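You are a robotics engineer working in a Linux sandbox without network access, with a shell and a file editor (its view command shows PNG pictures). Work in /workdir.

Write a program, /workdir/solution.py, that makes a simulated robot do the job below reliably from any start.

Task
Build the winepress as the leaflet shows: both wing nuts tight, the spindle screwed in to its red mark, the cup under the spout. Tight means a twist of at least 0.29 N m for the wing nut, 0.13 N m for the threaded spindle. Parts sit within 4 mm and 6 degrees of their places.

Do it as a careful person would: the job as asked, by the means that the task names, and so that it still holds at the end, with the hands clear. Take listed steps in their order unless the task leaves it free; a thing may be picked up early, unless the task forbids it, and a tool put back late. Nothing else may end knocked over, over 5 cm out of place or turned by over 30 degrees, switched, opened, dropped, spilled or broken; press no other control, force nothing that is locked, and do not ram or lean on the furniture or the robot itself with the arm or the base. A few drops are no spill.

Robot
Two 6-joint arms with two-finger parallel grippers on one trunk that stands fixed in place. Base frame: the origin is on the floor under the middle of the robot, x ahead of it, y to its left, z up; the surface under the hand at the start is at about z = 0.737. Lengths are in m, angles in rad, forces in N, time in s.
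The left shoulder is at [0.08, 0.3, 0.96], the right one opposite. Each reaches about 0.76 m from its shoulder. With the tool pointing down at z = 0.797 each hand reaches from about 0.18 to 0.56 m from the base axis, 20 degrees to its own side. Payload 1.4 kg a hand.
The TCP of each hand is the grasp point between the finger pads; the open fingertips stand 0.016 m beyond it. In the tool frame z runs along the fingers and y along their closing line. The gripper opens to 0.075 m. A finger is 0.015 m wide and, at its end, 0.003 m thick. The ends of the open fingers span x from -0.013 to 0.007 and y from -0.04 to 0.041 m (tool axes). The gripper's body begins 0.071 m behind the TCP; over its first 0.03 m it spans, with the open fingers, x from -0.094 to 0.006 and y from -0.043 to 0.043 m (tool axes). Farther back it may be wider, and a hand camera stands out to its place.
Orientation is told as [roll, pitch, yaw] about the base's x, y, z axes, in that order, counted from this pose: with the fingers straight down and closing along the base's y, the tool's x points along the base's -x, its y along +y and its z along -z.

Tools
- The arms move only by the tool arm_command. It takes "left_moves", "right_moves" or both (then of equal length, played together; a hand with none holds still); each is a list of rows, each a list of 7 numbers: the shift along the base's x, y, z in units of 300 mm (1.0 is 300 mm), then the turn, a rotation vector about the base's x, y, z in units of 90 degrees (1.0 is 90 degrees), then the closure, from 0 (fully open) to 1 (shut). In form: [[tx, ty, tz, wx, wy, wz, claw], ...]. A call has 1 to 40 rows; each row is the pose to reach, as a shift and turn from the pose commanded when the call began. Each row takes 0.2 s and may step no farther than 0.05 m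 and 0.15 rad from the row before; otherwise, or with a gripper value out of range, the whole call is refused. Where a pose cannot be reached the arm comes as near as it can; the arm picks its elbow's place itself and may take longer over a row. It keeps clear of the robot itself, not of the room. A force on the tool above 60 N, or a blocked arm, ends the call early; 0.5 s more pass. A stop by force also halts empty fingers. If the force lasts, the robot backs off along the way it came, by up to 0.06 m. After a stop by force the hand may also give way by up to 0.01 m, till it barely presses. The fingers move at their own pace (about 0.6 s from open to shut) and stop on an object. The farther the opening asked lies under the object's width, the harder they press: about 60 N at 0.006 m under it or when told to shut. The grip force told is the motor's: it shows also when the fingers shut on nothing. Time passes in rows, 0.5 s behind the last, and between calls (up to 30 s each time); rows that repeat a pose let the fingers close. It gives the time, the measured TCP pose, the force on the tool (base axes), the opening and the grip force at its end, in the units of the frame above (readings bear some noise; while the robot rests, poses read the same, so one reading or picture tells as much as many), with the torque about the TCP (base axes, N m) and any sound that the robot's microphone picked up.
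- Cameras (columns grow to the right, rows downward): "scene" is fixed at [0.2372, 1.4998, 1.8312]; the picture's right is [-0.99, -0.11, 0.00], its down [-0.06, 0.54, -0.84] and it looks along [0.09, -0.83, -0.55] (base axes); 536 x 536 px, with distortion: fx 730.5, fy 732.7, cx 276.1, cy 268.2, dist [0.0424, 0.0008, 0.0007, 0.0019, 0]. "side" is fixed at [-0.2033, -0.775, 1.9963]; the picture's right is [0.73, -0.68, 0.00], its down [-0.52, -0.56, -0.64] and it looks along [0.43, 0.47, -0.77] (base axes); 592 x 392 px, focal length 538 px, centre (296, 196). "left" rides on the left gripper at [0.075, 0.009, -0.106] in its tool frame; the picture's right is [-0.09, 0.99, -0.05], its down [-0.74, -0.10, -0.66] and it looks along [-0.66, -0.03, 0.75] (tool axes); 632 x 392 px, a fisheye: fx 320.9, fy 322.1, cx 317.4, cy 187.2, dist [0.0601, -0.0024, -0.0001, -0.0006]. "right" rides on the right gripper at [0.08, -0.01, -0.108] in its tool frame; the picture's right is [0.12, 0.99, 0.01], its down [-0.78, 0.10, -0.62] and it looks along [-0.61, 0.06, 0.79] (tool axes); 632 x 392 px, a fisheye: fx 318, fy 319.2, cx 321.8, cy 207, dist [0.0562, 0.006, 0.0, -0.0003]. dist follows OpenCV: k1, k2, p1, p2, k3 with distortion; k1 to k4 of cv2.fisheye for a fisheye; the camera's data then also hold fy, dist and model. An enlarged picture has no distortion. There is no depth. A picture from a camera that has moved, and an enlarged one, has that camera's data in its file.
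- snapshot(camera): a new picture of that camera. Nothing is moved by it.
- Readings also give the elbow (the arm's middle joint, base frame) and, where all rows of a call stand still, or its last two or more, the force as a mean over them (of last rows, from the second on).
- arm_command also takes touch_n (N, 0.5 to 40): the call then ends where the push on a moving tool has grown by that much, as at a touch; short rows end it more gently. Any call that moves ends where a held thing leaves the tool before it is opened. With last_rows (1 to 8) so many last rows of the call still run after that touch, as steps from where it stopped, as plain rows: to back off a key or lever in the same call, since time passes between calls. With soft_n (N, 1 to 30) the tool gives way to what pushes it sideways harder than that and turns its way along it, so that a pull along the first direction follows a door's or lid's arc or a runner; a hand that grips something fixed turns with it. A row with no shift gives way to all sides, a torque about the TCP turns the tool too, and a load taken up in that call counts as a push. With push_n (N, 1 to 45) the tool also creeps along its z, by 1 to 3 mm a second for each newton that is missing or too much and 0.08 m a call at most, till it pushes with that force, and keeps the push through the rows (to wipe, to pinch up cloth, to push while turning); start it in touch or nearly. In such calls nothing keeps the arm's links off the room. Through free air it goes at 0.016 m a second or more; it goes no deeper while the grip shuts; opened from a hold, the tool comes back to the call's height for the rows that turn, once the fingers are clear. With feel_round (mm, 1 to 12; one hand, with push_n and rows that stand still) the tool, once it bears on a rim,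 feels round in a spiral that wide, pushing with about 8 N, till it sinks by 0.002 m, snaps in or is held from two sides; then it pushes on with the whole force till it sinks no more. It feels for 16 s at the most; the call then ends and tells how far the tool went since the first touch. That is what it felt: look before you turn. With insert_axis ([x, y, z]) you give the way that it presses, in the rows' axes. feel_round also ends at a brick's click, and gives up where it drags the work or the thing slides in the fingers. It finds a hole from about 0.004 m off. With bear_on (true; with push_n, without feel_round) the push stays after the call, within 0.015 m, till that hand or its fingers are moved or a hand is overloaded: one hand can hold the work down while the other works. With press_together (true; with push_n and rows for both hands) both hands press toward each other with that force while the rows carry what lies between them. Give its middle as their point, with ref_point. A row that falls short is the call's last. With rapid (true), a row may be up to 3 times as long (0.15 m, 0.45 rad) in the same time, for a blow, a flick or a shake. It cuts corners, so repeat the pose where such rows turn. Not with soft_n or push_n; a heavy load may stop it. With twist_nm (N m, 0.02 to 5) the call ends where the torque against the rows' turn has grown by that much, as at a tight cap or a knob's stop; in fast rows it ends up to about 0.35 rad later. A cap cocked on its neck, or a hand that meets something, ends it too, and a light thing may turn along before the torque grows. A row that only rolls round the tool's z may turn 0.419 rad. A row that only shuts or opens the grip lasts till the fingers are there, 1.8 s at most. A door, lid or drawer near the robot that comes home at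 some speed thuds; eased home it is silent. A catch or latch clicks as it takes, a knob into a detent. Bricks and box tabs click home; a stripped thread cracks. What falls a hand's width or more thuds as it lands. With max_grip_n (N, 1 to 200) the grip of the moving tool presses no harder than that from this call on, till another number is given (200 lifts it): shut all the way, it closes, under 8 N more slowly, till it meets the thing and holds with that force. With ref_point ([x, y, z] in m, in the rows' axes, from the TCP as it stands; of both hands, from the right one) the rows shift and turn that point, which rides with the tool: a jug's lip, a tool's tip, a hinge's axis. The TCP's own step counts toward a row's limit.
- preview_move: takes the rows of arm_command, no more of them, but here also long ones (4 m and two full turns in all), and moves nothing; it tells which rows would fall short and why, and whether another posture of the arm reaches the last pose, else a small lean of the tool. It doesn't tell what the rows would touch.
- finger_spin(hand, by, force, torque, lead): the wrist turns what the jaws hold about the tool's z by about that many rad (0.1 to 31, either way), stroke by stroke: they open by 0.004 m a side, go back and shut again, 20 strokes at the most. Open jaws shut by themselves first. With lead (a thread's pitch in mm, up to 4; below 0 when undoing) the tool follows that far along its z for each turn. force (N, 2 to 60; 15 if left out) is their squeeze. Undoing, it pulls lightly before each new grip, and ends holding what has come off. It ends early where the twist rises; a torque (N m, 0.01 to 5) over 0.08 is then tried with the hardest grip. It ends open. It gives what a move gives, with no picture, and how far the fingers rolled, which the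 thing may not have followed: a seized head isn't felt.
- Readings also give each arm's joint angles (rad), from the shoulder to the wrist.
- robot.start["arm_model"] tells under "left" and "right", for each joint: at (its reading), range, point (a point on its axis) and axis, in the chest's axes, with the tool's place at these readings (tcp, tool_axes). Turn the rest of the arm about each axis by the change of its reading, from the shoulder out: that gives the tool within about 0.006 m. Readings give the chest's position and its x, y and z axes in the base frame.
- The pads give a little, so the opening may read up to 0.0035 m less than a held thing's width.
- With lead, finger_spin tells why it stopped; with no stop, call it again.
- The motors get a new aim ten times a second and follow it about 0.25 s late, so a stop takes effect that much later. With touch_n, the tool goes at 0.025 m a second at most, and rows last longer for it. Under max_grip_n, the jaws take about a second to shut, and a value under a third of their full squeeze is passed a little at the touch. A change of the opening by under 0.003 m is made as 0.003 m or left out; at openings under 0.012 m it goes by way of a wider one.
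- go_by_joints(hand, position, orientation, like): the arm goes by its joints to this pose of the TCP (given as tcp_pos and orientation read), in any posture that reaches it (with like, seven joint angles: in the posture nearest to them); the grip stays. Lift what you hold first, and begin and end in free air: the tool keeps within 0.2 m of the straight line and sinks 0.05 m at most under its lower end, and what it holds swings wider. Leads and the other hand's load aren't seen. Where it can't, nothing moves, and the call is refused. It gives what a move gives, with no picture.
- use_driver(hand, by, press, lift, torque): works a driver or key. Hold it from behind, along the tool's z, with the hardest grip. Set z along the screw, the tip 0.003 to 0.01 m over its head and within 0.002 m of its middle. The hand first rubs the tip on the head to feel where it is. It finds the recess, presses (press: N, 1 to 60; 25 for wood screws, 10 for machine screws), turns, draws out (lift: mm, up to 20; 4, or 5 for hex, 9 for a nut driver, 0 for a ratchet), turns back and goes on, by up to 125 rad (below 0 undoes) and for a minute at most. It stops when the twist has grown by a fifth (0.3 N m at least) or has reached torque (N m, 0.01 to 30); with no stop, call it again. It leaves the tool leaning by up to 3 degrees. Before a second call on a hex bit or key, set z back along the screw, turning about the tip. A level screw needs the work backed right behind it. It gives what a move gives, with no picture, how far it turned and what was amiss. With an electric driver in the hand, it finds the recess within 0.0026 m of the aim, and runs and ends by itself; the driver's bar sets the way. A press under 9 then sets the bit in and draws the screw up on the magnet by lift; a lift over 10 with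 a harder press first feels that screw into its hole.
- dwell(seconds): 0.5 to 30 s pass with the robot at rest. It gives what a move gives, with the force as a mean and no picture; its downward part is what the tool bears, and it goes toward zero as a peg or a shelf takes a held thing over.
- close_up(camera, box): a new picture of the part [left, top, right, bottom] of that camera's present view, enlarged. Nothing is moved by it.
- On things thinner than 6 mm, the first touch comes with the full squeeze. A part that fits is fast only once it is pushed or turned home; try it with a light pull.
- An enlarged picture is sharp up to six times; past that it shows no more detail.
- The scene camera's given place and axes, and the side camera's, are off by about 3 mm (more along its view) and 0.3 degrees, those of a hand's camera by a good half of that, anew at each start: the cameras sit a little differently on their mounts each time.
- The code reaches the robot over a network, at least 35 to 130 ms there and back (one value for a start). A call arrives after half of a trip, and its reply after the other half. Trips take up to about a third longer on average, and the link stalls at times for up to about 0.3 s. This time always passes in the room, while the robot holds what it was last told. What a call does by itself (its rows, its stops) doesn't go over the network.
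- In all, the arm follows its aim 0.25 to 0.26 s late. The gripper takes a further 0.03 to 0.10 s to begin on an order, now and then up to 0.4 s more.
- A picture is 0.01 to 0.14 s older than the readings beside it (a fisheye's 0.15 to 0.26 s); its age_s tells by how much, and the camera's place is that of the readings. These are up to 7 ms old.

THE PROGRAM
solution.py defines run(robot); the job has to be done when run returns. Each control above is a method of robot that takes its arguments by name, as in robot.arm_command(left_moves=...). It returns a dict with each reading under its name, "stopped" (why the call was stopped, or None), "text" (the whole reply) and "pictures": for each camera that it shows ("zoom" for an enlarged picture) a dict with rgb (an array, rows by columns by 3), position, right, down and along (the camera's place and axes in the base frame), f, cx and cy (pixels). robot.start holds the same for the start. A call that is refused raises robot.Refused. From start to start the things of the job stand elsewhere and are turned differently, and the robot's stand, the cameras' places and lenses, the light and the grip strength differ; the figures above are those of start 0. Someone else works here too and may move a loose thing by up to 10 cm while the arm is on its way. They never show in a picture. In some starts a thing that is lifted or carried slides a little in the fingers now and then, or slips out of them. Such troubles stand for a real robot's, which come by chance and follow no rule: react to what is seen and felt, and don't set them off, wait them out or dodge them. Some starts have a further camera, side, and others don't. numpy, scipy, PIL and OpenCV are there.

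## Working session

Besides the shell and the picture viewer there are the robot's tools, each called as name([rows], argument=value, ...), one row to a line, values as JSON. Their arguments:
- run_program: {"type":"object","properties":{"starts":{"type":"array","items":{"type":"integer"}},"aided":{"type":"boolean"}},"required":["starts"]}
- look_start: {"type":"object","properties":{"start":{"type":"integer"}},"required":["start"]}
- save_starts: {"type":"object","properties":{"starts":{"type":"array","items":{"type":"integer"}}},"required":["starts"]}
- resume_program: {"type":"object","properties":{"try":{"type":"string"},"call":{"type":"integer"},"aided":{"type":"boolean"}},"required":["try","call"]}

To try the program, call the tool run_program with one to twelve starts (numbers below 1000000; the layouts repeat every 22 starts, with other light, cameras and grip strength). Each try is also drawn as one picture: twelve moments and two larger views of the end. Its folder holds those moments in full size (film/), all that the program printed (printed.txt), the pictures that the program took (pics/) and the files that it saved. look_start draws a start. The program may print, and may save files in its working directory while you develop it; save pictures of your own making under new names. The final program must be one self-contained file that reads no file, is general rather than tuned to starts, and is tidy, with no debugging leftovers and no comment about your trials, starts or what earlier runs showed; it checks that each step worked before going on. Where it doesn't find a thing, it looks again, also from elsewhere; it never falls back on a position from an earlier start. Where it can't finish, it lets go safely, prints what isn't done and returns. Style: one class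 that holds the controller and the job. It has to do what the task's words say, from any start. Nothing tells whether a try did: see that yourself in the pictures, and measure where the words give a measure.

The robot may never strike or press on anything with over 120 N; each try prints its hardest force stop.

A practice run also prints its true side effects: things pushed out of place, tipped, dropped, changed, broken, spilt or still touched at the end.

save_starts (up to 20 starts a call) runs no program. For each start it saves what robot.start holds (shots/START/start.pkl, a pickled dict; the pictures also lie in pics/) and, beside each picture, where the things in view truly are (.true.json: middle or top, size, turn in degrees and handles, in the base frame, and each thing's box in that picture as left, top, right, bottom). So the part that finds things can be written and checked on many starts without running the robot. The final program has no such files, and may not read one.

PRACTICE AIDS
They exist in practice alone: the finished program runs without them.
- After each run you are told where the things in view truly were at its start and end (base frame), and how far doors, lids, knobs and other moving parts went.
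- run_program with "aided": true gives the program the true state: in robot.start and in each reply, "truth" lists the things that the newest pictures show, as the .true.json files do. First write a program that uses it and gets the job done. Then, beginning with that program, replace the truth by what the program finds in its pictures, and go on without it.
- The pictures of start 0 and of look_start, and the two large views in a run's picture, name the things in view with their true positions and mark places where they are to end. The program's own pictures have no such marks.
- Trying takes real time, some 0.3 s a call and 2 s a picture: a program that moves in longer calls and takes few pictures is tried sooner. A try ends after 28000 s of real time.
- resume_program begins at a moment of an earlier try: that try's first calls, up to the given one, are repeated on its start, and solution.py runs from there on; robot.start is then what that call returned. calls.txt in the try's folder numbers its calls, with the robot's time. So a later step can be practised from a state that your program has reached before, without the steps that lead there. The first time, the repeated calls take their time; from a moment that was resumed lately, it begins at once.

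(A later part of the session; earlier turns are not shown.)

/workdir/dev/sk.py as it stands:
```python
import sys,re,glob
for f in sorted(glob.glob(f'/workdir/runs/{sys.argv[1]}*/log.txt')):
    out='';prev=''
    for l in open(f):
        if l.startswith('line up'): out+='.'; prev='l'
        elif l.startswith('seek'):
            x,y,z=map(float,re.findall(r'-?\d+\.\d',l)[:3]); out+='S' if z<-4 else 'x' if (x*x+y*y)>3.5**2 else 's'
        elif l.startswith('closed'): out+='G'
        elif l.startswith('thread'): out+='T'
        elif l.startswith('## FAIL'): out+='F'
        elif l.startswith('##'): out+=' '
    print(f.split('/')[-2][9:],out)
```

```bash
cd /workdir; ls runs | tail -12; wc -l src/*; python3 dev/sk.py 051 | cut -c1-220 | head -60
```

```text
050_start32
050_start33
050_start40
050_start41
051_start46
051_start53
051_start54
051_start55
051_start56
051_start58
051_start60
051_start62
    23 src/00_head.py
   259 src/10_geometry.py
   135 src/20_parts.py
   373 src/30_vision.py
    85 src/35_search.py
   224 src/40_arm.py
    91 src/45_grips.py
   202 src/50_motion.py
   304 src/60_seeing.py
   299 src/70_handling.py
   161 src/75_placing.py
   124 src/80_screwing.py
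   126 src/90_job.py
  2406 total
46 G...S...S.. G....ssS G....sS G...sS GFG......SG..ssS G.....sS G..sS G......S G......S G...S FFFFFFF
53 GG...S....S. G...ssS G..sssS G...sS G...sS G..S G..S G...S G...ssS G..sssS G......S G...S. G...sS..sS....  G..sS GGGFGFGFGG.....F GGG..ST GG..sST.FG..ST G..... 
54 GG...S..S. G..S G...sssS G..sSG.....S G...ssS G...ssS G...sssS GFG....sS G...sS G....ssS GGGGGFGGGGGFGGG....ssx..sS G.....S... GG..S....sS...  G..sS G..ST GG...sssST G....ST G......... 
55 GG..sS..S. G....sS G...ssS G...S G....sSG..S G...S G...ssS G..S G...S G...S G...sS G...S..... G..S....sS.....  G..S G....ST GG...ST G..sST G...... 
56 G..S...S. G..ssS G.....SG...S G...sS G...sSG..ssS G....SG..S G....SG...S G..S G...S G....S GG....sS G..S.. G.....S..S..  G..S G...ST GG..ST G...ST G...... 
58 G..S...S. G..ssS G...ssSG.....S G...sS G....S G..ssS G..S G.....sS G..x..ssS G..sS G......sS G...ssS.. G.....sS...S...  G..S FGG.....SF FFFFFF
60 G..S...S.. G...S G.....S G...sssS G..S G...sssS G...S G....ssS G..S G..sS G...S G...S.... G....S....sS..  G..S G...ST GGG..sST...sST GG..ST G.... 
62 G..S..S. G.....sS G..S G....sS G...sG...sS G..sssS G...sS G.....ssS G...ssS G....ssS G....S G..S. G...S..S....  G..S GGG...SF GG....SF GG..ST G...... 
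```

```bash
cd /workdir; cat dev/fl.sh; ls runs/051_start58 | head -50; ls runs/051_start58/pics | wc -l
```

```text
# usage: fl.sh run [n]  : lines before each failure
awk -v n=${2:-5} '!/^   leg/{buf[NR%200]=$0; idx[++c]=NR} /^Trying|^Traceback/{for(i=c-n;i<=c;i++) if(i>last) print substr(buf[idx[i]%200],1,190); last=c; print "--"}' runs/$1/log.txt
calls.txt
cp_111.pkl
cp_1153.pkl
cp_1161.pkl
cp_1194.pkl
cp_1224.pkl
cp_1253.pkl
cp_1279.pkl
cp_1305.pkl
cp_204.pkl
cp_243.pkl
cp_26.pkl
cp_284.pkl
cp_319.pkl
cp_352.pkl
cp_405.pkl
cp_450.pkl
cp_483.pkl
cp_542.pkl
cp_568.pkl
cp_617.pkl
cp_698.pkl
cp_731.pkl
cp_739.pkl
cp_74.pkl
cp_833.pkl
film
film.png
log.txt
look1012.jpg
look102.jpg
look1026.jpg
look1042.jpg
look1059.jpg
look106.jpg
look1076.jpg
look1092.jpg
look1108.jpg
look111.jpg
look1125.jpg
look1141.jpg
look1161.jpg
look117.jpg
look119.jpg
look1194.jpg
look123.jpg
look129.jpg
look134.jpg
look138.jpg
look141.jpg
910
```

```bash
cd /workdir
grep -v "^   leg" runs/051_start58/log.txt | awk '/^## .*wing nut/{p=1} p' | cut -c1-200 | grep -v "stroke" | head -120
```

```text
## tighten the left wing nut real 2966: call 1153 t=1675.5
wing nut 1.16 0.0 [0.393, -0.252, 0.743]; plan wing nut -; 4.8 right 270 46 0;
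jaws -6
  look1161 r[0.3 -0.8 -0.0|0.2 0.1 -0.1] wing[0.8 -0.5 -0.9|-0.0 -1.4 0.7] 36/49 29/47 14/44
Trying to tighten the right wing nut: the wing nut is not where it was.
## FAIL: call 1161 t=1699.4
68 64 61 67 63 63 68 63 62 71 62 58 66 66 57 54 block 1.5 0 [0.316, -0.512, 0.754]; wing nut 0.95 0.33 [0.393, -0.252, 0.743]; spindle 1.2 0.0 [0.603, -0.349, 0.744]; cup 1.49 0 [0.43, -0.349, 0.757];
wing nut 0.96 0.0 [0.393, -0.252, 0.743]; plan wing nut -; 4.6 right 270 40 0;
jaws -6
  look1194 r[-0.0 -0.4 0.5|0.0 0.1 -0.2] wing[0.3 -0.7 -1.5|-0.0 -0.0 -0.0] 41/54 41/54 41/54
Trying to tighten the right wing nut: the wing nut is not where it was.
## FAIL: call 1194 t=1793.6
67 65 62 57 63 64 69 57 62 62 59 59 67 67 65 57 block 1.53 0 [0.315, -0.511, 0.754]; wing nut 0.73 0.33 [0.393, -0.252, 0.743]; spindle 1.22 0.0 [0.603, -0.349, 0.744]; cup 1.47 0 [0.429, -0.349, 0.75
Trying to tighten the right wing nut: the wing nut is not seen from nearby.
## FAIL: call 1224 t=1869.3
67 68 62 69 65 61 72 62 62 68 62 60 65 64 60 53 block 1.5 0 [0.316, -0.511, 0.754]; wing nut 0.55 0.43 [0.393, -0.252, 0.743]; spindle 1.19 0.61 [0.603, -0.349, 0.744]; cup 1.48 0 [0.43, -0.349, 0.757
Trying to tighten the right wing nut: the wing nut is not seen from nearby.
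## FAIL: call 1253 t=1948.9
69 58 61 65 70 66 68 66 61 70 60 61 65 63 61 53 block 1.45 0 [0.316, -0.512, 0.754]; spindle 1.22 0.0 [0.603, -0.349, 0.744]; cup 1.44 0 [0.429, -0.349, 0.757]; Trying to tighten the right wing nut: n
## FAIL: call 1279 t=1993.6
67 67 64 58 62 57 68 66 65 69 59 59 66 65 64 58 block 1.47 0 [0.316, -0.511, 0.754]; spindle 1.19 0.52 [0.603, -0.349, 0.744]; cup 1.49 0 [0.429, -0.349, 0.757]; Trying to tighten the right wing nut: 
## FAIL: call 1305 t=2057.6
```

```bash
cd /workdir; cat src/60_seeing.py
```

```text
    # ------------------------------------------------------------ finding things

    @property
    def scene(self):
        return self.things + [self.table]

    def place_views(self, shots, reads):
        """Fits each of the survey's (arm, view) shots to the press on its own; returns the views that show it."""
        press, good = self.press, []
        shown = [len(patches(view, [press], self.scene)[0]) / norm(view.eye - press.at) for _, view in shots]
        beliefs = [(arm.errors, arm.doubt, arm.read) for arm in self.arms]
        for k in list(np.argsort(shown)[::-1]) * 2:
            arm, view = shots[k]
            if view not in good:
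                arm.stand_at(reads[k])
                hand, wide = view.carrier, arm.hand_doubt() + spread(7, 1)
                hand.local = arm.hand.pose
                score = align([view], [press], hand, wide, self.scene, 9)
                if score > 0.4 and matched(fit([(view, press)], [hand], [wide], self.scene, 0.012)[0]) > 0.42:
                    good.append(view)
                    arm.learn(hand.local, spread(6, 0.7))
        for arm, (errors, doubt, read) in zip(self.arms, beliefs):
            arm.believe(errors, doubt)
            arm.stand_at(read)
        return good

    def register(self, shots):
        """Finds the press in the survey's shots, and with it the table, the kit's size and the arms' errors."""
        views = [view for _, view in shots]
        hands = [view.carrier for view in views]
        reads = [hand.local for hand in hands]
        chart = Chart(views, self.table.at[2], [])
        chart.range = np.all(np.abs(chart.places[..., :2] - [0.52, 0]) < [0.25, 0.33], -1)
        for _, guess in chart.guesses("press", *rests("press", MM), MM, 8):
            self.press.local = guess
            for hand, read in zip(hands, reads):
                hand.local = read
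            good = self.place_views(shots, reads)
            if len(good) >= len(views) / 2:
                break
            self.note("no press at", guess[:3, 3], len(good))
        else:
            raise Failed("the press was not found")
        joints = [arm.inverse(read) for (arm, _), read in zip(shots, reads)]
        priors = [(arm.errors.copy(), arm.doubt.copy()) for arm in self.arms]
        for reach in (0.006, 0.005, 0.003):
            rows = [np.vstack([owner.influence(angles)[:, 6:] * (owner is arm) for (owner, _), angles in zip(shots, joints)])
                    for arm in self.arms]
            doubt = block_diag(*[spread(1.2, 0.3)] * len(views)) + sum(
                some @ prior[6:, 6:] @ some.T for some, (_, prior) in zip(rows, priors))
            back = sum(some @ (mean - arm.errors)[6:] for some, (mean, _), arm in zip(rows, priors, self.arms))
            believed = [arm.place(angles) for (arm, _), angles in zip(shots, joints)]
            outlines, _ = fit([(view, self.press) for view in good], [self.press] + hands,
                              [spread(30, [0.03, 0.03, 5]), doubt], self.scene, reach,
                              [self.press.local] + believed, np.r_[np.zeros(6), back, 0], 0.05, [self.press])
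            seen = np.concatenate([offset(start, hand.local) for start, hand in zip(believed, hands)]) - back
            for arm, some, (mean, prior) in zip(self.arms, rows, priors):
                gain = prior[:, 6:] @ some.T @ np.linalg.inv(doubt + block_diag(*[spread(1, 0.2)] * len(views)))
                arm.believe(mean + gain @ seen, prior)
        for arm, some in zip(self.arms, rows):
            arm.distrust(0.005)  # from here on the press is the datum, wherever it truly stands
            prior, noise = arm.doubt, block_diag(*[spread(1.6, 0.36)] * len(views))
            gain = prior[:, 6:] @ some.T @ np.linalg.inv(some @ prior[6:, 6:] @ some.T + noise)
            arm.believe(arm.errors, prior - 0.985 * gain @ some @ prior[6:])
        self.scale = self.press.scale
        self.note("press", len(good), self.press.at.round(3).tolist(), round(self.scale / MM, 3))

    def best_views(self, views, body, count=3):
        """The views that show most of a body from nearest by."""
        shown = [len(Outline(view, body, view.sees(self.scene + [body]), 150)) / norm(view.eye - body.middle) for view in views]
        return [views[k] for k in np.argsort(shown)[::-1][:count] if shown[k] > 0.3 * max(shown)]

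    def appraise(self, part, views, least, fallen=False):
        """Fits a part, from about where it is put, to the views; tells how sure it is to be there (up to 2), if above the least."""
        views, scene = self.best_views(views, part), self.scene + [part]
        if not fallen and align(views, [part], part, level_spread(part, 5, min(25, 0.6 / part.radius)), scene, 5) < max(0.3, least - 0.8):
            return 0.0
        views = [view.kept(view.carrier.pose) for view in views]
        doubt = level_spread(part, 4, 8, 3 if fallen else 1.5 if part.at[2] > self.table.at[2] + 0.05 else 0.2)
        outlines, _ = fit([(view, part) for view in views], [part] + [view.carrier for view in views],
                          [doubt] + [spread(1.5, 0.01)] * len(views), scene, max(0.005, 0.05 * part.radius),
                          resize=0.05 * (part.name == "leaflet"), sized=[part])
        inside = min(thing.distance(0.8 * part.skin(part.pose) + 0.2 * part.middle).min() for thing in self.things)
        if len(outlines) <= fallen or inside < -0.002 - 0.03 * part.radius:
            return 0.0
        shown = max(len(outline) / len(Outline(outline.view, part, [part]))
                    * outline.view.inside(outline.view.project(part.skin(part.pose))).mean() for outline in outlines)
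        weights = [len(outline) for outline in outlines]
        self.detail = (np.average([presence(outline.view, part, self.scene) for outline in outlines], weights=weights), matched(outlines), shown)  # dev
        return min(1.0, shown + 0.2) * (np.average([presence(outline.view, part, self.scene) for outline in outlines], weights=weights)
                                        + matched(outlines))

    def find(self, name, views, chart, known=(), best=0.55):
        """Looks for a part in poses known from before, on the open table and then on other things; adds it to the things."""
        scale, found = 0.96 * MM if name == "leaflet" else self.scale, None
        guesses = [guess for rest in rests(name, scale) for guess in chart.guesses(name, rest, scale, 10)]
        guesses = [*known, *[guess for _, guess in sorted(guesses, key=lambda guess: -guess[0])[:12]]]
        scores = []  # dev
        for fallen in (False, True):
            if fallen:
                may_have = best < 1.2 and name in GRIPS and self.surveys > 1 and chart.range.any()
                guesses = fallen_guesses(name, scale, views, self.scene, chart) if may_have else []
            for guess in guesses:
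                part = Body(name, SHAPES[name], guess, scale=scale)
                if best < 1.3 or norm(part.middle - found.middle) < 0.015:
                    score = self.appraise(part, views, best, fallen) - 0.1 * fallen
                    score -= 0.2 * sum(missed == name and norm(place - part.middle) < 0.02 for missed, place in self.misses)
                    scores.append((score, part.middle))  # dev
                    if score > max(best, 0.75 * fallen):
                        best, found = score, part
        if found:
            self.note(name, round(best, 2), round(max([s for s, at in scores if norm(at - found.middle) > 0.03] + [0]), 2), found.middle.round(3).tolist(), end="; ")
            self.things.append(found)
            chart.erase(chart.under(found, 0.008))
        return found

    def chart(self, views):
        """A chart of the table top within reach, less the things that are known."""
        chart = Chart(views, self.table.at[2], self.things)
        places = carry(inv(self.press.pose), chart.places)[..., :2]
        chart.erase(np.any((places < self.bounds[0] + [0, 0.03]) | (places > self.bounds[1] - 0.02), -1))
        chart.range = chart.open & (np.min([norm((chart.places - arm.base)[..., :2], axis=-1) for arm in self.arms], 0) < 0.92)
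        for thing in self.things:
            cells = chart.under(thing, 0.004)
            chart.erase(cells)
            chart.range &= ~cells | (thing.name != "leaflet")
        return chart

    def find_fixtures(self, views):
        """Finds the table top, the leaflet and the rack with its staves."""
        top = carry(inv(self.press.pose), Chart(views, self.table.at[2], self.things).top())[:, :2]
        (front, right), (back, left) = np.percentile(top, [0.2, 99.8], axis=0)
        self.bounds = np.clip([[front, min(right, -left)], [back, max(left, -right)]], *BENCH * MM)
        self.table.shape = Shape([box("green", *self.bounds.T / MM, (-30, 0))])
        chart = self.chart(views)
        rack = self.find("full rack", views, chart)
        if not rack:
            raise Failed("the rack was not found")
        rack.name, rack.shape = "rack", SHAPES["rack"]
        self.things += [Body("stave", SHAPES["stave"], pose(self.scale * np.array(place)), rack, self.scale)
                        for place in RACK_PLACES]

    def follow_rack(self, views):
        """Finds the rack anew if it has been moved."""
        rack, things = self.named("rack")[0], self.things
        if not self.still_there(rack, views, 0.38):
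            self.things = [thing for thing in things if rack not in (thing, thing.parent)]
            found, self.things = self.find("rack", views, self.chart(views), [rack.pose]), things
            if found:
                rack.local = min(found.pose, found.pose @ turn(z=PI), key=lambda frame: norm(frame - rack.pose))

    def take_stock(self, views):
        """Finds anew all that lies loose on the table."""
        loose = [thing for thing in self.things if thing.parent is None and thing.name not in ("press", "rack", "leaflet")]
        self.things = [thing for thing in self.things if thing not in loose]
        for names in (("leaflet", "foot ring", "top ring", "beam", "plate"), ("block", "stave", "wing nut", "spindle", "cup")):
            chart = self.chart(views)
            for name in names:
                for _ in range(COUNTS.get(name, 1) - len(self.named(name))):
                    known = [thing.pose for thing in loose if thing.name == name]
                    if name == "stave":
                        self.find(name, views, chart, known + [self.named("rack")[0].spot(*at).pose for at in RACK_PLACES], 0.75)
                    else:
                        self.find(name, views, chart, known)

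    def still_there(self, part, views, least=0.24):
        """Whether the views bear out a part in its place, as far as they show that place."""
        views, local = [view.kept(view.carrier.pose) for view in self.best_views(views, part, 4)], part.local
        outlines, _ = fit([(view, part) for view in views], [part] + [view.carrier for view in views],
                          [spread(1.5, [1.5, 1.5, 6])] + [spread(1, 0.01)] * len(views), self.scene, 0.004)
        part.local = local
        self.note(round(100 * matched(outlines)), end=" ")
        return not outlines or matched(outlines) > least

    def true_mount(self, arm, views):
        """Corrects the camera's place on the hand by where it shows the fingers, open at the start and shut in the views."""
        fingers, start = Body("fingers"), self.robot.start
        pictures = [(start["pictures"][arm.name], start[arm.name + "_width"])] + [(view.picture, arm.opening) for view in views]
        pairs = [(View(picture, Body("camera"), arm.mount), Body("jaws", Shape(finger_solids(opening / MM)), parent=fingers))
                 for picture, opening in pictures]
        fit(pairs, [fingers], [spread(2, 0.1)], [], 0.005)
        arm.mount = inv(fingers.local) @ arm.mount
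        for view in views + [arm.camera]:
            view.mount = arm.mount

    def survey(self):
        """Looks over the table with both hands' cameras, each time from somewhat other places."""
        first, shots = not self.named("rack"), []
        for arm in self.arms:
            self.rest(arm, 0.4)
            self.open(arm, 0.004)
        for arm in self.arms:
            for posture in ((0.4, 0, 1.76), (-0.15, 0, 1.76), (-0.75, 0.1, 1.55), (-0.5, 0.65, 0.8), (0.15, 0.65, 0.85)):
                swing, shoulder, elbow = posture + self.random.uniform(-0.1, 0.1, 3) * [2, 1, 1] * bool(self.surveys)
                joints = np.array([arm.side * swing, shoulder, elbow, *self.REST[3:]])
                if first or self.gaps(arm.balls(joints, arm.opening)).min() > 0.025:
                    self.travel(arm, joints)
                    view = self.shoot(arm) if first else self.get_bearings(arm)
                    shots.append((arm, view.kept(arm.read if first else arm.hand.pose)))
            self.rest(arm)
            if not self.surveys:
                self.true_mount(arm, [view for owner, view in shots if owner is arm])
        self.surveys += 1
        views = [view for _, view in shots]
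        if first:
            self.register(shots)
            self.find_fixtures(views)
        self.follow_rack(views)
        gone = [part for part in self.things if part.parent is self.press and not self.still_there(part, views)]
        for part in gone:
            part.attach(None)
        self.take_stock(views)
        if gone:
            raise Undone(f"the {gone[0].name} is no longer in its place")

    def vantage(self, arm, part, aside):
        """A pose of the hand in which its camera sees a part from nearby, about this far round it from the arm's base."""
        others, skin, moves = [thing for thing in self.things if thing is not part], part.skin(part.pose), []
        for share, dip, far in itertools.product((0.2, 1, 1.8), range(35, 120, 10), (0.22, 0.26, 0.3, 0.36)):
            hand = arm.stance(part.middle, heading(part.middle - arm.base) + share * aside, dip * DEG, far)
            eye = carry(hand, arm.mount[:3, 3])
            hidden = np.mean(cast(others, eye, unit(skin - eye))[0] < norm(skin - eye, axis=1) - 0.005)
            strain = self.strain(arm, [hand, shifted(hand, -0.015 * UP)], arm.opening)
            moves.append(Move(strain + 5 * far + 2 * hidden + 0.6 * abs(share - 1) + 0.004 * abs(dip - 55), end=hand))
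        if min(moves).strain == math.inf:
            self.misses.append((part.name, part.middle))
            raise Failed(f"the {part.name} is out of reach")
        return min(moves).end

    def look_closer(self, part):
        """Finds a loose part anew, about where it is thought to be, in views from nearby; returns it."""
        arm, views = min(self.arms, key=lambda arm: norm(arm.base - part.middle)), []
        for aside in (-0.4, 0.4):
            self.travel(arm, self.vantage(arm, part, aside))
            views.append(self.get_bearings(arm).kept(arm.hand.pose))
        self.things.remove(part)
        chart = self.chart(views)
        chart.range &= norm((chart.places - part.middle)[..., :2], axis=-1) < 0.13
        found = self.find(part.name, views, chart, [part.pose], 0.8)
        if not found:
            self.misses.append((part.name, part.middle))
            raise Failed(f"the {part.name} is not seen from nearby")
        return found

    def named(self, name):
        return [thing for thing in self.things if thing.name == name]

    # ------------------------------------------------------------ looking closely

    def shoot(self, arm, about=None, radius=0.0):
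        """A new view from an arm's camera, enlarged to a ball about a point if one is given."""
        if about is None:
            picture = self.robot.snapshot(camera=arm.name)["pictures"][arm.name]
        else:
            lens = arm.camera
            half = np.clip(lens.focal[0] * radius / norm(about - lens.eye), 55, 190)
            middle = np.clip(lens.project(about), half, lens.size - half)
            picture = self.robot.close_up(camera=arm.name, box=[*map(float, np.r_[middle - half, middle + half])])
            picture = picture["pictures"]["zoom"]
        return View(picture, arm.hand, arm.mount)

    def look(self, views, doubts, marks=(), reach=0.005, sure=0.45):
        """Fits the hands, and the bodies within their doubts, to fresh views; the marks stand fast.

        Tells how well the first body fits, or if it is hidden the rest. Unless that is as good as sure, it is searched for farther afield."""
        hands, shown, tries = [arm.hand for arm in self.arms], [*doubts, *marks], []
        free, scene = hands + list(doubts), self.scene + hands
        before = [body.local for body in free]
        spins = range(30, 180, 30) if shown[0].name in THREADS and shown[0].parent is self.press else []
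        for wide, spin in [(0, 0), (1, 0), (2.5, 0)] + [(0, spin) for spin in spins]:
            first = [local @ turn(z=spin * DEG * (body is shown[0])) for body, local in zip(free, before)]
            spreads = [arm.hand_doubt() + spread(2 * wide, 0) for arm in self.arms]
            spreads += [doubt * (1 + wide) ** 2 for doubt in doubts.values()]
            for body, local in zip(free, first):
                body.local = local
            for view in views * bool(wide):
                align([view], [body for body in shown if body.parent is not view.carrier], view.carrier,
                      spreads[hands.index(view.carrier)], scene)
            if wide and doubts:
                align(views, [body for body in shown if free[-1] in (body, body.parent)], free[-1], spreads[-1], scene)
            outlines, left = fit(list(itertools.product(views, shown)), free, spreads, scene, reach, first)
            scores = matched(outlines, shown[0]) or matched(outlines), matched(outlines)
            tries.append((sum(scores) - 0.02 * wide - 0.07 * bool(spin), wide, scores[0], left, [body.local for body in free]))
            self.outlines = outlines if tries[-1][0] >= max(t[0] for t in tries) else self.outlines  # dev
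            if min(scores) > sure:
                break
        _, wide, score, left, poses = max(tries, key=lambda entry: entry[0])
        for body, local in zip(free, poses):
            body.local = local
        for arm, block in zip(self.arms, (slice(0, 6), slice(6, 12))):
            arm.distrust(2 * wide * MM)
            arm.learn(arm.hand.local, left=left[block, block])
        self.tries = [(round(t[2] * 100), round((t[0] - t[2] + 0.02 * t[1]) * 100)) for t in tries]  # dev
        return score

    def get_bearings(self, arm):
        """Finds anew where the hand is, from a full view of the press; returns the view."""
        view, wide = self.shoot(arm), arm.hand_doubt() + spread(3, 0.7)
        align([view], [self.press], arm.hand, wide, self.scene, 6)
        outlines, left = fit([(view, self.press)], [arm.hand], [wide], self.scene, 0.006)
        if matched(outlines) > 0.35:
            arm.learn(arm.hand.local, left[:6, :6])
        arm.loosen(1.0)
        return view
```

```bash
cd /workdir; cat src/70_handling.py
```

```text
    # ------------------------------------------------------------ choosing how to hold a part

    def ways_to_hold(self, part, path, seated=False, among=None):
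        """For each arm and grip that can take the part through the poses of a path: the least strain, and the part's turn."""
        found, saved = {}, (part.parent, part.local)
        threaded = seated and part.name in THREADS
        for angle in np.linspace(0, 2 * PI, 24 if threaded else TURNS.get(part.name, 2), endpoint=False):
            frames = [frame @ turn(z=angle) for frame in path]
            part.parent, part.local = None, frames[-1]
            for arm, grip in itertools.product(self.arms, GRIPS[part.name]) if among is None else among:
                stages = frames[:-1] + [shifted(frames[-1], seated * grip.above * MM * UP)]
                stages += [frames[-1] @ turn(z=-FIRST_TURN)] * threaded
                tools = [stage @ grip.tool(self.scale) for stage in stages]
                strain = self.strain(arm, tools, grip.opening(self.scale, 3 if seated else 4.5), [part] * seated)
                strain += grip.cost + 0.4 * self.mishaps[arm, grip]
                if strain < found.get((arm, grip), [math.inf])[0]:
                    found[arm, grip] = strain, turn(z=angle)
        part.parent, part.local = saved
        return found

    def ways_to_lift(self, part, frame, among=None):
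        return self.ways_to_hold(part, [shifted(frame, 0.025 * UP), frame], among=among)

    def ways_to_seat(self, part, path):
        return self.ways_to_hold(part, [shifted(path[0].pose, 0.01 * UP), path[-1].pose], True)

    def plan(self, parts, ends):
        """The easiest move that takes one of the parts to its seat in one of the ways that serve there."""
        return min([Move(strain + ends[way][0], *way, part, part.pose @ spin, ends[way][1]) for part in parts
                    for way, (strain, spin) in self.ways_to_lift(part, part.pose, ends).items()], default=Move())

    def free_spots(self, part, like, lean=0.0):
        """Random poses in which the part could be laid on the table: as is usual or as in the given one, but for a lean."""
        flats = list(rests(part.name, self.scale, True))
        if part.name != "stave":
            flats = [flats[0], min(flats, key=lambda rest: abs(rest[2, 2] - like[2, 2]))]
        points = np.c_[self.random.uniform(self.bounds[0] + 0.035, [0.1, self.bounds[1, 1]], (1500, 2)), np.zeros(1500)]
        for point in carry(self.press.pose, points):
            first, second = [turn(z=angle) for angle in self.random.uniform(0, 2 * PI, 2)]
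            frame = pose(point) @ first @ turn(x=lean) @ second @ self.random.choice(flats)
            skin = part.skin(frame)
            if (abs(point[1]) < 0.5 and carry(inv(self.press.pose), skin)[:, 0].min() > self.bounds[0, 0]
                    and self.gaps(skin, [part, self.table]).min() > 0.018):
                yield shifted(frame, bool(lean) * (point[2] - skin[:, 2].min()) * UP)

    def some(self, ways):
        """A few of each arm's ways to hold a part, drawn by lot; the easier ones more often."""
        drawn = sorted(ways, key=lambda way: ways[way][0] ** 2 * self.random.random())
        return [way for arm in self.arms for way in [way for way in drawn if way[0] is arm][:5]]

    def stopover(self, part, starts, ends):
        """A move that lays the part down elsewhere; at best where it can be taken up in one of the ways of the ends."""
        moves, serving = [], 0
        for spot in itertools.islice(self.free_spots(part, part.pose), 1200 // TURNS.get(part.name, 2)):
            onward = [strain + ends[way][0] for way, (strain, _) in self.ways_to_lift(part, spot, self.some(ends)).items()]
            for way, (strain, spin) in self.ways_to_lift(part, spot, self.some(starts) * bool(onward or not serving)).items():
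                cost = strain + starts[way][0] + min(onward, default=20) + 2 * norm(spot[:3, 3] - part.at)
                moves.append(Move(cost, *way, part, part.pose @ starts[way][1], spot @ spin))
                serving += bool(onward)
            if serving > 40:
                break
        return min(moves, default=Move())

    def handover(self, part, starts, ends):
        """A move that holds the part up for the other arm to take it over in one of the ways of the ends."""
        moves = []
        for _ in range(800 // TURNS.get(part.name, 2)):
            spot = pose(self.random.uniform((0.35, -0.3, 0.9), (0.6, 0.3, 1.05))) @ turn(z=self.random.uniform(0, 2 * PI))
            if self.gaps(part.skin(spot), [part]).min() < 0.04:
                continue
            gives, takes = [self.ways_to_lift(part, spot, self.some(ways)) for ways in (starts, ends)]
            for give, take in itertools.product(gives, takes):
                first, second = [way[0].solve(spot @ ways[way][1] @ way[1].tool(self.scale)) for way, ways in ((give, gives), (take, takes))]
                apart = give[0].apart(take[0].balls(second, 0.04), first) if give[0] is not take[0] else 0
                if apart > 0.035:
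                    cost = starts[give][0] + gives[give][0] + takes[take][0] + ends[take][0] + 0.1 / apart
                    then = Move(cost, *take, part, spot @ takes[take][1], ends[take][1])
                    moves.append(Move(cost, *give, part, part.pose @ starts[give][1], spot @ gives[give][1], then))
        return min(moves, default=Move())

    def detour(self, part, ends):
        """The easiest move after which a part that cannot go straight to its seat can be held anew."""
        starts = self.ways_to_lift(part, part.pose, list(itertools.product(self.arms, GRIPS[part.name] + rough_grips(part))))
        move = Move()
        for enough in np.linspace(3.5, 9, 12):
            if starts and ends and move.strain > enough:
                move = min(move, self.stopover(part, starts, ends))
                if move.strain > 6 and "ring" in part.name:
                    move = min(move, self.handover(part, starts, ends))
        return move

    # ------------------------------------------------------------ taking parts up and laying them down

    def in_hand(self, arm, loose=1.0):
        """Covariance of the held part's pose between the fingers."""
        pivot = np.clip(0.2 / arm.held.radius, 3, 10)
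        return spread(np.array([2, 1.5, 2]) * loose, np.array([0.4, 1, 0.4]) * pivot * loose, inv(arm.held.local) @ pose(0.008 * UP))

    def sight(self, arm, part, doubt):
        """Finds a part, with what it stands in, within some millimetres of where it was last seen."""
        base, doubts = part.parent if part.parent in self.things else part, {part: spread(0.3, 0.8)}
        group, views, other = [base] + [thing for thing in self.things if thing.parent is base], [self.shoot(arm)], self.other(arm)
        if other.held:
            doubts[part] = self.in_hand(other, doubt / 5)
            views.append(self.shoot(other))
        elif base is not self.press:
            doubts[base] = level_spread(base, doubt, doubt / len(group) ** 0.5)
        marks = [thing for thing in self.things if thing in (self.press, *group) and thing not in doubts]
        if self.look(views, doubts, marks, doubt * MM, 0.55) < 0.42:
            self.misses.append((part.name, part.middle))
            part.attach(other.hand if other.held else None)
            raise Failed(f"the {part.name} is not where it was")

    def way_in(self, arm, tool):
        """The direction from which the hand comes to a pose: from behind and above, more steeply where room is short."""
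        ways = [unit(UP - share * tool[:3, 2]) for share in (1, 0.6, 0.3, 0)]
        return next((way for way in ways if self.strain(arm, [shifted(tool, 0.05 * way)], arm.opening) < math.inf), ways[0])

    def pick(self, move, lift=0.03):
        """Takes a part up and sees how it sits in the hand."""
        arm, grip, part = move.arm, move.grip, move.part
        part.local = part.local @ turn(z=heading((inv(part.pose) @ move.start)[:3, 0]))
        arm.grip, tool = grip, grip.tool(self.scale)
        openings = [grip.opening(self.scale, spare) for spare in (grip.spare, 6, 5, 4)]
        roomy = (wide for wide in openings if self.strain(arm, [part.pose @ tool], wide + MM, [part]) < math.inf)
        self.set_jaws(arm, next(roomy, openings[-1]))
        self.note("jaws", round((arm.opening - openings[0]) / MM)) if arm.opening < openings[0] - 1.5 * MM else None
        back = self.way_in(arm, part.pose @ tool)
        self.travel(arm, shifted(part.pose @ tool, 0.05 * back))
        self.sight(arm, part, 5)
        self.settle(arm, shifted(part.pose @ tool, 0.025 * back), 2 * MM, 1)
        self.sight(arm, part, 2.5)
        goal = part.pose @ tool
        lowered = carry(goal, arm.hand.shape.corners * MM) - np.arange(0.25, 12, 0.5)[:, None, None] * MM * UP
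        spare = 0.5 * MM * np.cumprod(self.gaps(lowered, [part]).min(1) > 0).sum()
        if grip.sink:  # the fingers' lowest corners go down to what the part lies on, right under the point that is gripped
            lean = np.clip(7 * goal[2, 0], -3.5, 3.5) * MM * unit(goal[:3, 0] * [1, 1, 0])
            goal = shifted(goal, lean - min(spare - 1.5 * MM, grip.sink * MM) * UP)
        self.settle(arm, goal, 1.2 * MM, 3)
        if norm(arm.lag) > 0.005:
            raise Failed(f"the fingers do not get around the {part.name}")
        if spare < grip.sink * MM:
            self.slide(arm, shifted(goal, -3 * MM * UP), 0.002)
        local = inv(arm.hand.pose) @ part.pose
        exact = grip.rough is None
        self.open(arm, exact * grip.width * self.scale - 0.01)
        self.note("closed", round(arm.opening / MM, 1), round(grip.width * self.scale / MM, 1), tw(offset(arm.hand.pose, part.pose @ tool)))
        if not (-4.5 * MM < arm.opening - grip.width * self.scale < 4.5 * MM if exact else arm.grips):
            raise Failed(f"the {part.name} is not properly between the fingers")
        slotted = part.name == "stave" and part.parent is self.press
        part.parent, part.local, arm.held, arm.lay = arm.hand, local, part, move.start
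        if self.other(arm).held:
            self.release(self.other(arm), 8)
            self.rest(self.other(arm))
        if slotted:
            self.draw_out(arm)
        else:
            self.slide(arm, shifted(arm.hand.pose, lift * UP), 0.007)
        arm.trim(0.6)
        if exact and self.look([self.shoot(arm)], {part: self.in_hand(arm)}, reach=0.008) < 0.3:
            raise Failed(f"the {part.name} is not seen in the hand")
        self.note("in hand", tw(offset(np.eye(4), part.local @ tool)))

    def wiggle(self, arm, tool, phase, rise=0.0):
        """Takes the held part once round a small circle about a pose of the hand, turning it to and fro."""
        axis, swing = carry(tool, arm.held.local[:3, 3]), 0.0018 / arm.held.radius
        tools = [shifted(swung(tool, axis, swing * math.sin(angle + phase)), rot(angle * UP) @ [0.0015, 0, rise * angle / (2 * PI)])
                 for angle in np.linspace(0, 2 * PI, 8)]
        self.play(arm, map(arm.solve, tools + [shifted(tool, rise * UP)]))

    def draw_out(self, arm):
        """Wiggles the held stave out of its slot; if the foot ring comes along, both are set down again."""
        stave, start = arm.held, arm.hand.pose
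        for turns in range(4):
            self.wiggle(arm, shifted(start, 0.004 * turns * UP), 2 * turns, 0.004)
        self.slide(arm, shifted(start, 0.028 * UP), 0.005)
        if self.look([self.shoot(arm)], {}, self.fitted("foot ring") + [self.press], sure=0.4) < 0.32:
            self.slide(arm, start, 0.003)
            self.release(arm)
            stave.attach(self.press)
            raise Failed("the stave sticks in its slot")

    def hand_for(self, arm, frame):
        """The hand's pose that puts the held part at the frame."""
        return frame @ inv(arm.held.local)

    def release(self, arm, spare=4):
        """Lets go of the held part and backs off."""
        if norm(arm.lag) > 0.002:  # the arm first stops pressing
            self.play(arm, [arm.joints])
        if arm.held.parent is arm.hand:
            arm.held.attach(None)
        opening, arm.held, arm.grip = arm.grip.opening(self.scale, spare), None, None
        self.open(arm, opening)
        self.back_off(arm)

    def back_off(self, arm):
        self.slide(arm, shifted(arm.hand.pose, 0.025 * unit(UP - arm.hand.pose[:3, 2])), 0.008)

    def touchdown(self, arm, frame):
        """The hand's pose that sets the held part on the table at a frame, as nearly as its turn in the fingers allows."""
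        planned, part = frame @ arm.grip.tool(self.scale), arm.held
        for share in (1, 0.75, 0.5, 0.25, 0):
            tool = nudged(planned, share * offset(planned, self.hand_for(arm, frame)))
            tool = shifted(tool, (self.table.at[2] - part.skin(tool @ part.local)[:, 2].min()) * UP)
            if self.feasible(arm, tool):
                return tool
        return planned

    def lay_down(self, arm, frame):
        """Lays the held part on the table."""
        part = arm.held
        self.travel(arm, shifted(self.touchdown(arm, frame), 0.025 * UP))
        self.look([self.shoot(arm)], {part: self.in_hand(arm, 0.6)} if arm.grip.rough is None else {}, [self.press])
        tool = self.touchdown(arm, frame)
        self.settle(arm, shifted(tool, 0.008 * UP), 1.5 * MM, 2)
        self.slide(arm, shifted(tool, -0.004 * UP), 0.002)
        self.release(arm, 8)
        part.local = shifted(frame, (part.at - frame[:3, 3]) * [1, 1, 0])

    def lay_aside(self, arm):
        """Lays the held part back where it lay, or else nearby.

        If its grip does not let it lie flat, it stays in the hand for another try; after that it is laid down edge first."""
        part, back = arm.held, [arm.lay] * int(arm.lay[2, 3] < self.table.at[2] + 0.015)
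        for lean in (0, 9 * DEG, 16 * DEG, 22 * DEG)[:self.mishaps[arm, arm.grip]]:
            ways = ((spot, self.ways_to_lift(part, spot, [(arm, arm.grip)]))
                    for spot in itertools.chain(back, self.free_spots(part, arm.lay, lean)))
            moves = (Move(strain + 3 * norm(spot[:3, 3] - part.at), end=spot @ spin)
                     for spot, way in ways for strain, spin in way.values())
            move = min(itertools.islice(moves, 30), default=None)
            if move:
                self.lay_down(arm, move.end)
                break

    def draw_near(self, ring):
        """Hooks the fingertips into a ring that cannot be gripped where it lies, and draws it toward the robot."""
        moves = []
        for arm, tilt, roll, slant in itertools.product(self.arms, range(36, 61, 4), (-1, -0.5, 0, 0.5, 1), np.linspace(-0.8, 0.8, 9)):
            azimuth = heading(ring.at - arm.base)
            way = -rot((azimuth + slant) * UP)[:, 0]
            tip = ring.point(ring.shape.high * UP) + 36 * self.scale * way + 0.003 * UP
            tool = tool_pose(tip, azimuth, tilt * DEG) @ pose(-0.016 * UP) @ turn(z=roll)
            skin = np.vstack([ring.skin(shifted(ring.pose, far * way)) for far in (0.025, 0.05)])
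            room = self.gaps(skin, [ring, self.table]).min()
            strain = self.strain(arm, [shifted(tool, far * way - 0.008 * UP) for far in (0, 0.05)], 0, [ring])
            moves.append(Move(strain + 2 * abs(slant) + 0.03 * tilt - 150 * min(room, 0.015), arm, start=tool, end=shifted(tool, 0.055 * way)))
        move = min(moves)
        if move.strain == math.inf:
            raise Failed(f"the {ring.name} is out of reach")
        self.set_jaws(move.arm, 0)
        self.travel(move.arm, shifted(move.start @ pose(-0.02 * UP), 0.02 * UP))
        self.sight(move.arm, ring, 5)
        self.settle(move.arm, move.start, 2 * MM, 2)
        for tool, height in ((move.start, -0.011), (move.end, -0.011), (move.end, 0.02)):
            self.slide(move.arm, shifted(tool, height * UP), 0.005)
        ring.local = shifted(ring.local, 0.9 * (move.end - move.start)[:3, 3])

    def loose(self, name):
        """The parts of that name that are next in line: strays on the press, then those in the rack, then other strays."""
        parts = [part for part in self.named(name) if part.parent is not self.press or name not in COUNTS]
        if not parts:
            raise Failed(f"no {name} is found")
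        return ([part for part in parts if norm((part.middle - self.press.at)[:2]) < 0.11]
                or [part for part in parts if part.parent] or parts)

    def fetch(self, parts, path):
        """Takes up one of the parts in a way that serves for its path into the press, if need be by way of other places."""
        name, ends = parts[0].name, self.ways_to_seat(parts[0], path)
        for arm in self.arms:
            if arm.held and (arm, arm.grip) in ends:
                return Move(0, arm, arm.grip, arm.held, end=ends[arm, arm.grip][1])
        if name in ROUGH and not parts[0].parent:
            parts = [self.look_closer(self.plan(parts, ends).part or parts[0])]
        for stops in range(5):
            move, detour = self.plan(parts, ends), Move()
            if move.strain > 3.5 + 3 * stops:
                detour = next((each for each in (self.detour(part, ends) for part in parts) if each.arm), detour)
            self.note("plan", name, *[f"{m.strain:.1f} {m.arm.name} {m.grip.azimuth} {m.grip.tilt} {m.grip.above};" if m.arm else "-;" for m in (move, detour)])
            if move < detour:
                self.pick(move)
                return move
            if detour.then:
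                self.pick(detour)
                self.travel(detour.arm, self.hand_for(detour.arm, detour.end))
                self.look([self.shoot(detour.arm)], {detour.part: self.in_hand(detour.arm)}, [self.press])
                self.settle(detour.arm, self.hand_for(detour.arm, detour.end), 2 * MM, 2)
                self.pick(detour.then)
                return detour.then
            if detour.arm:
                self.pick(detour)
                self.lay_down(detour.arm, detour.end)
            elif ends and "ring" in name:
                self.draw_near(parts[0])
            else:
                break
            parts = [self.look_closer(detour.part or parts[0])]
        self.daring = min(self.daring + 0.1, 0.3)
        raise Failed(f"no way to take the {name} to its place")
```

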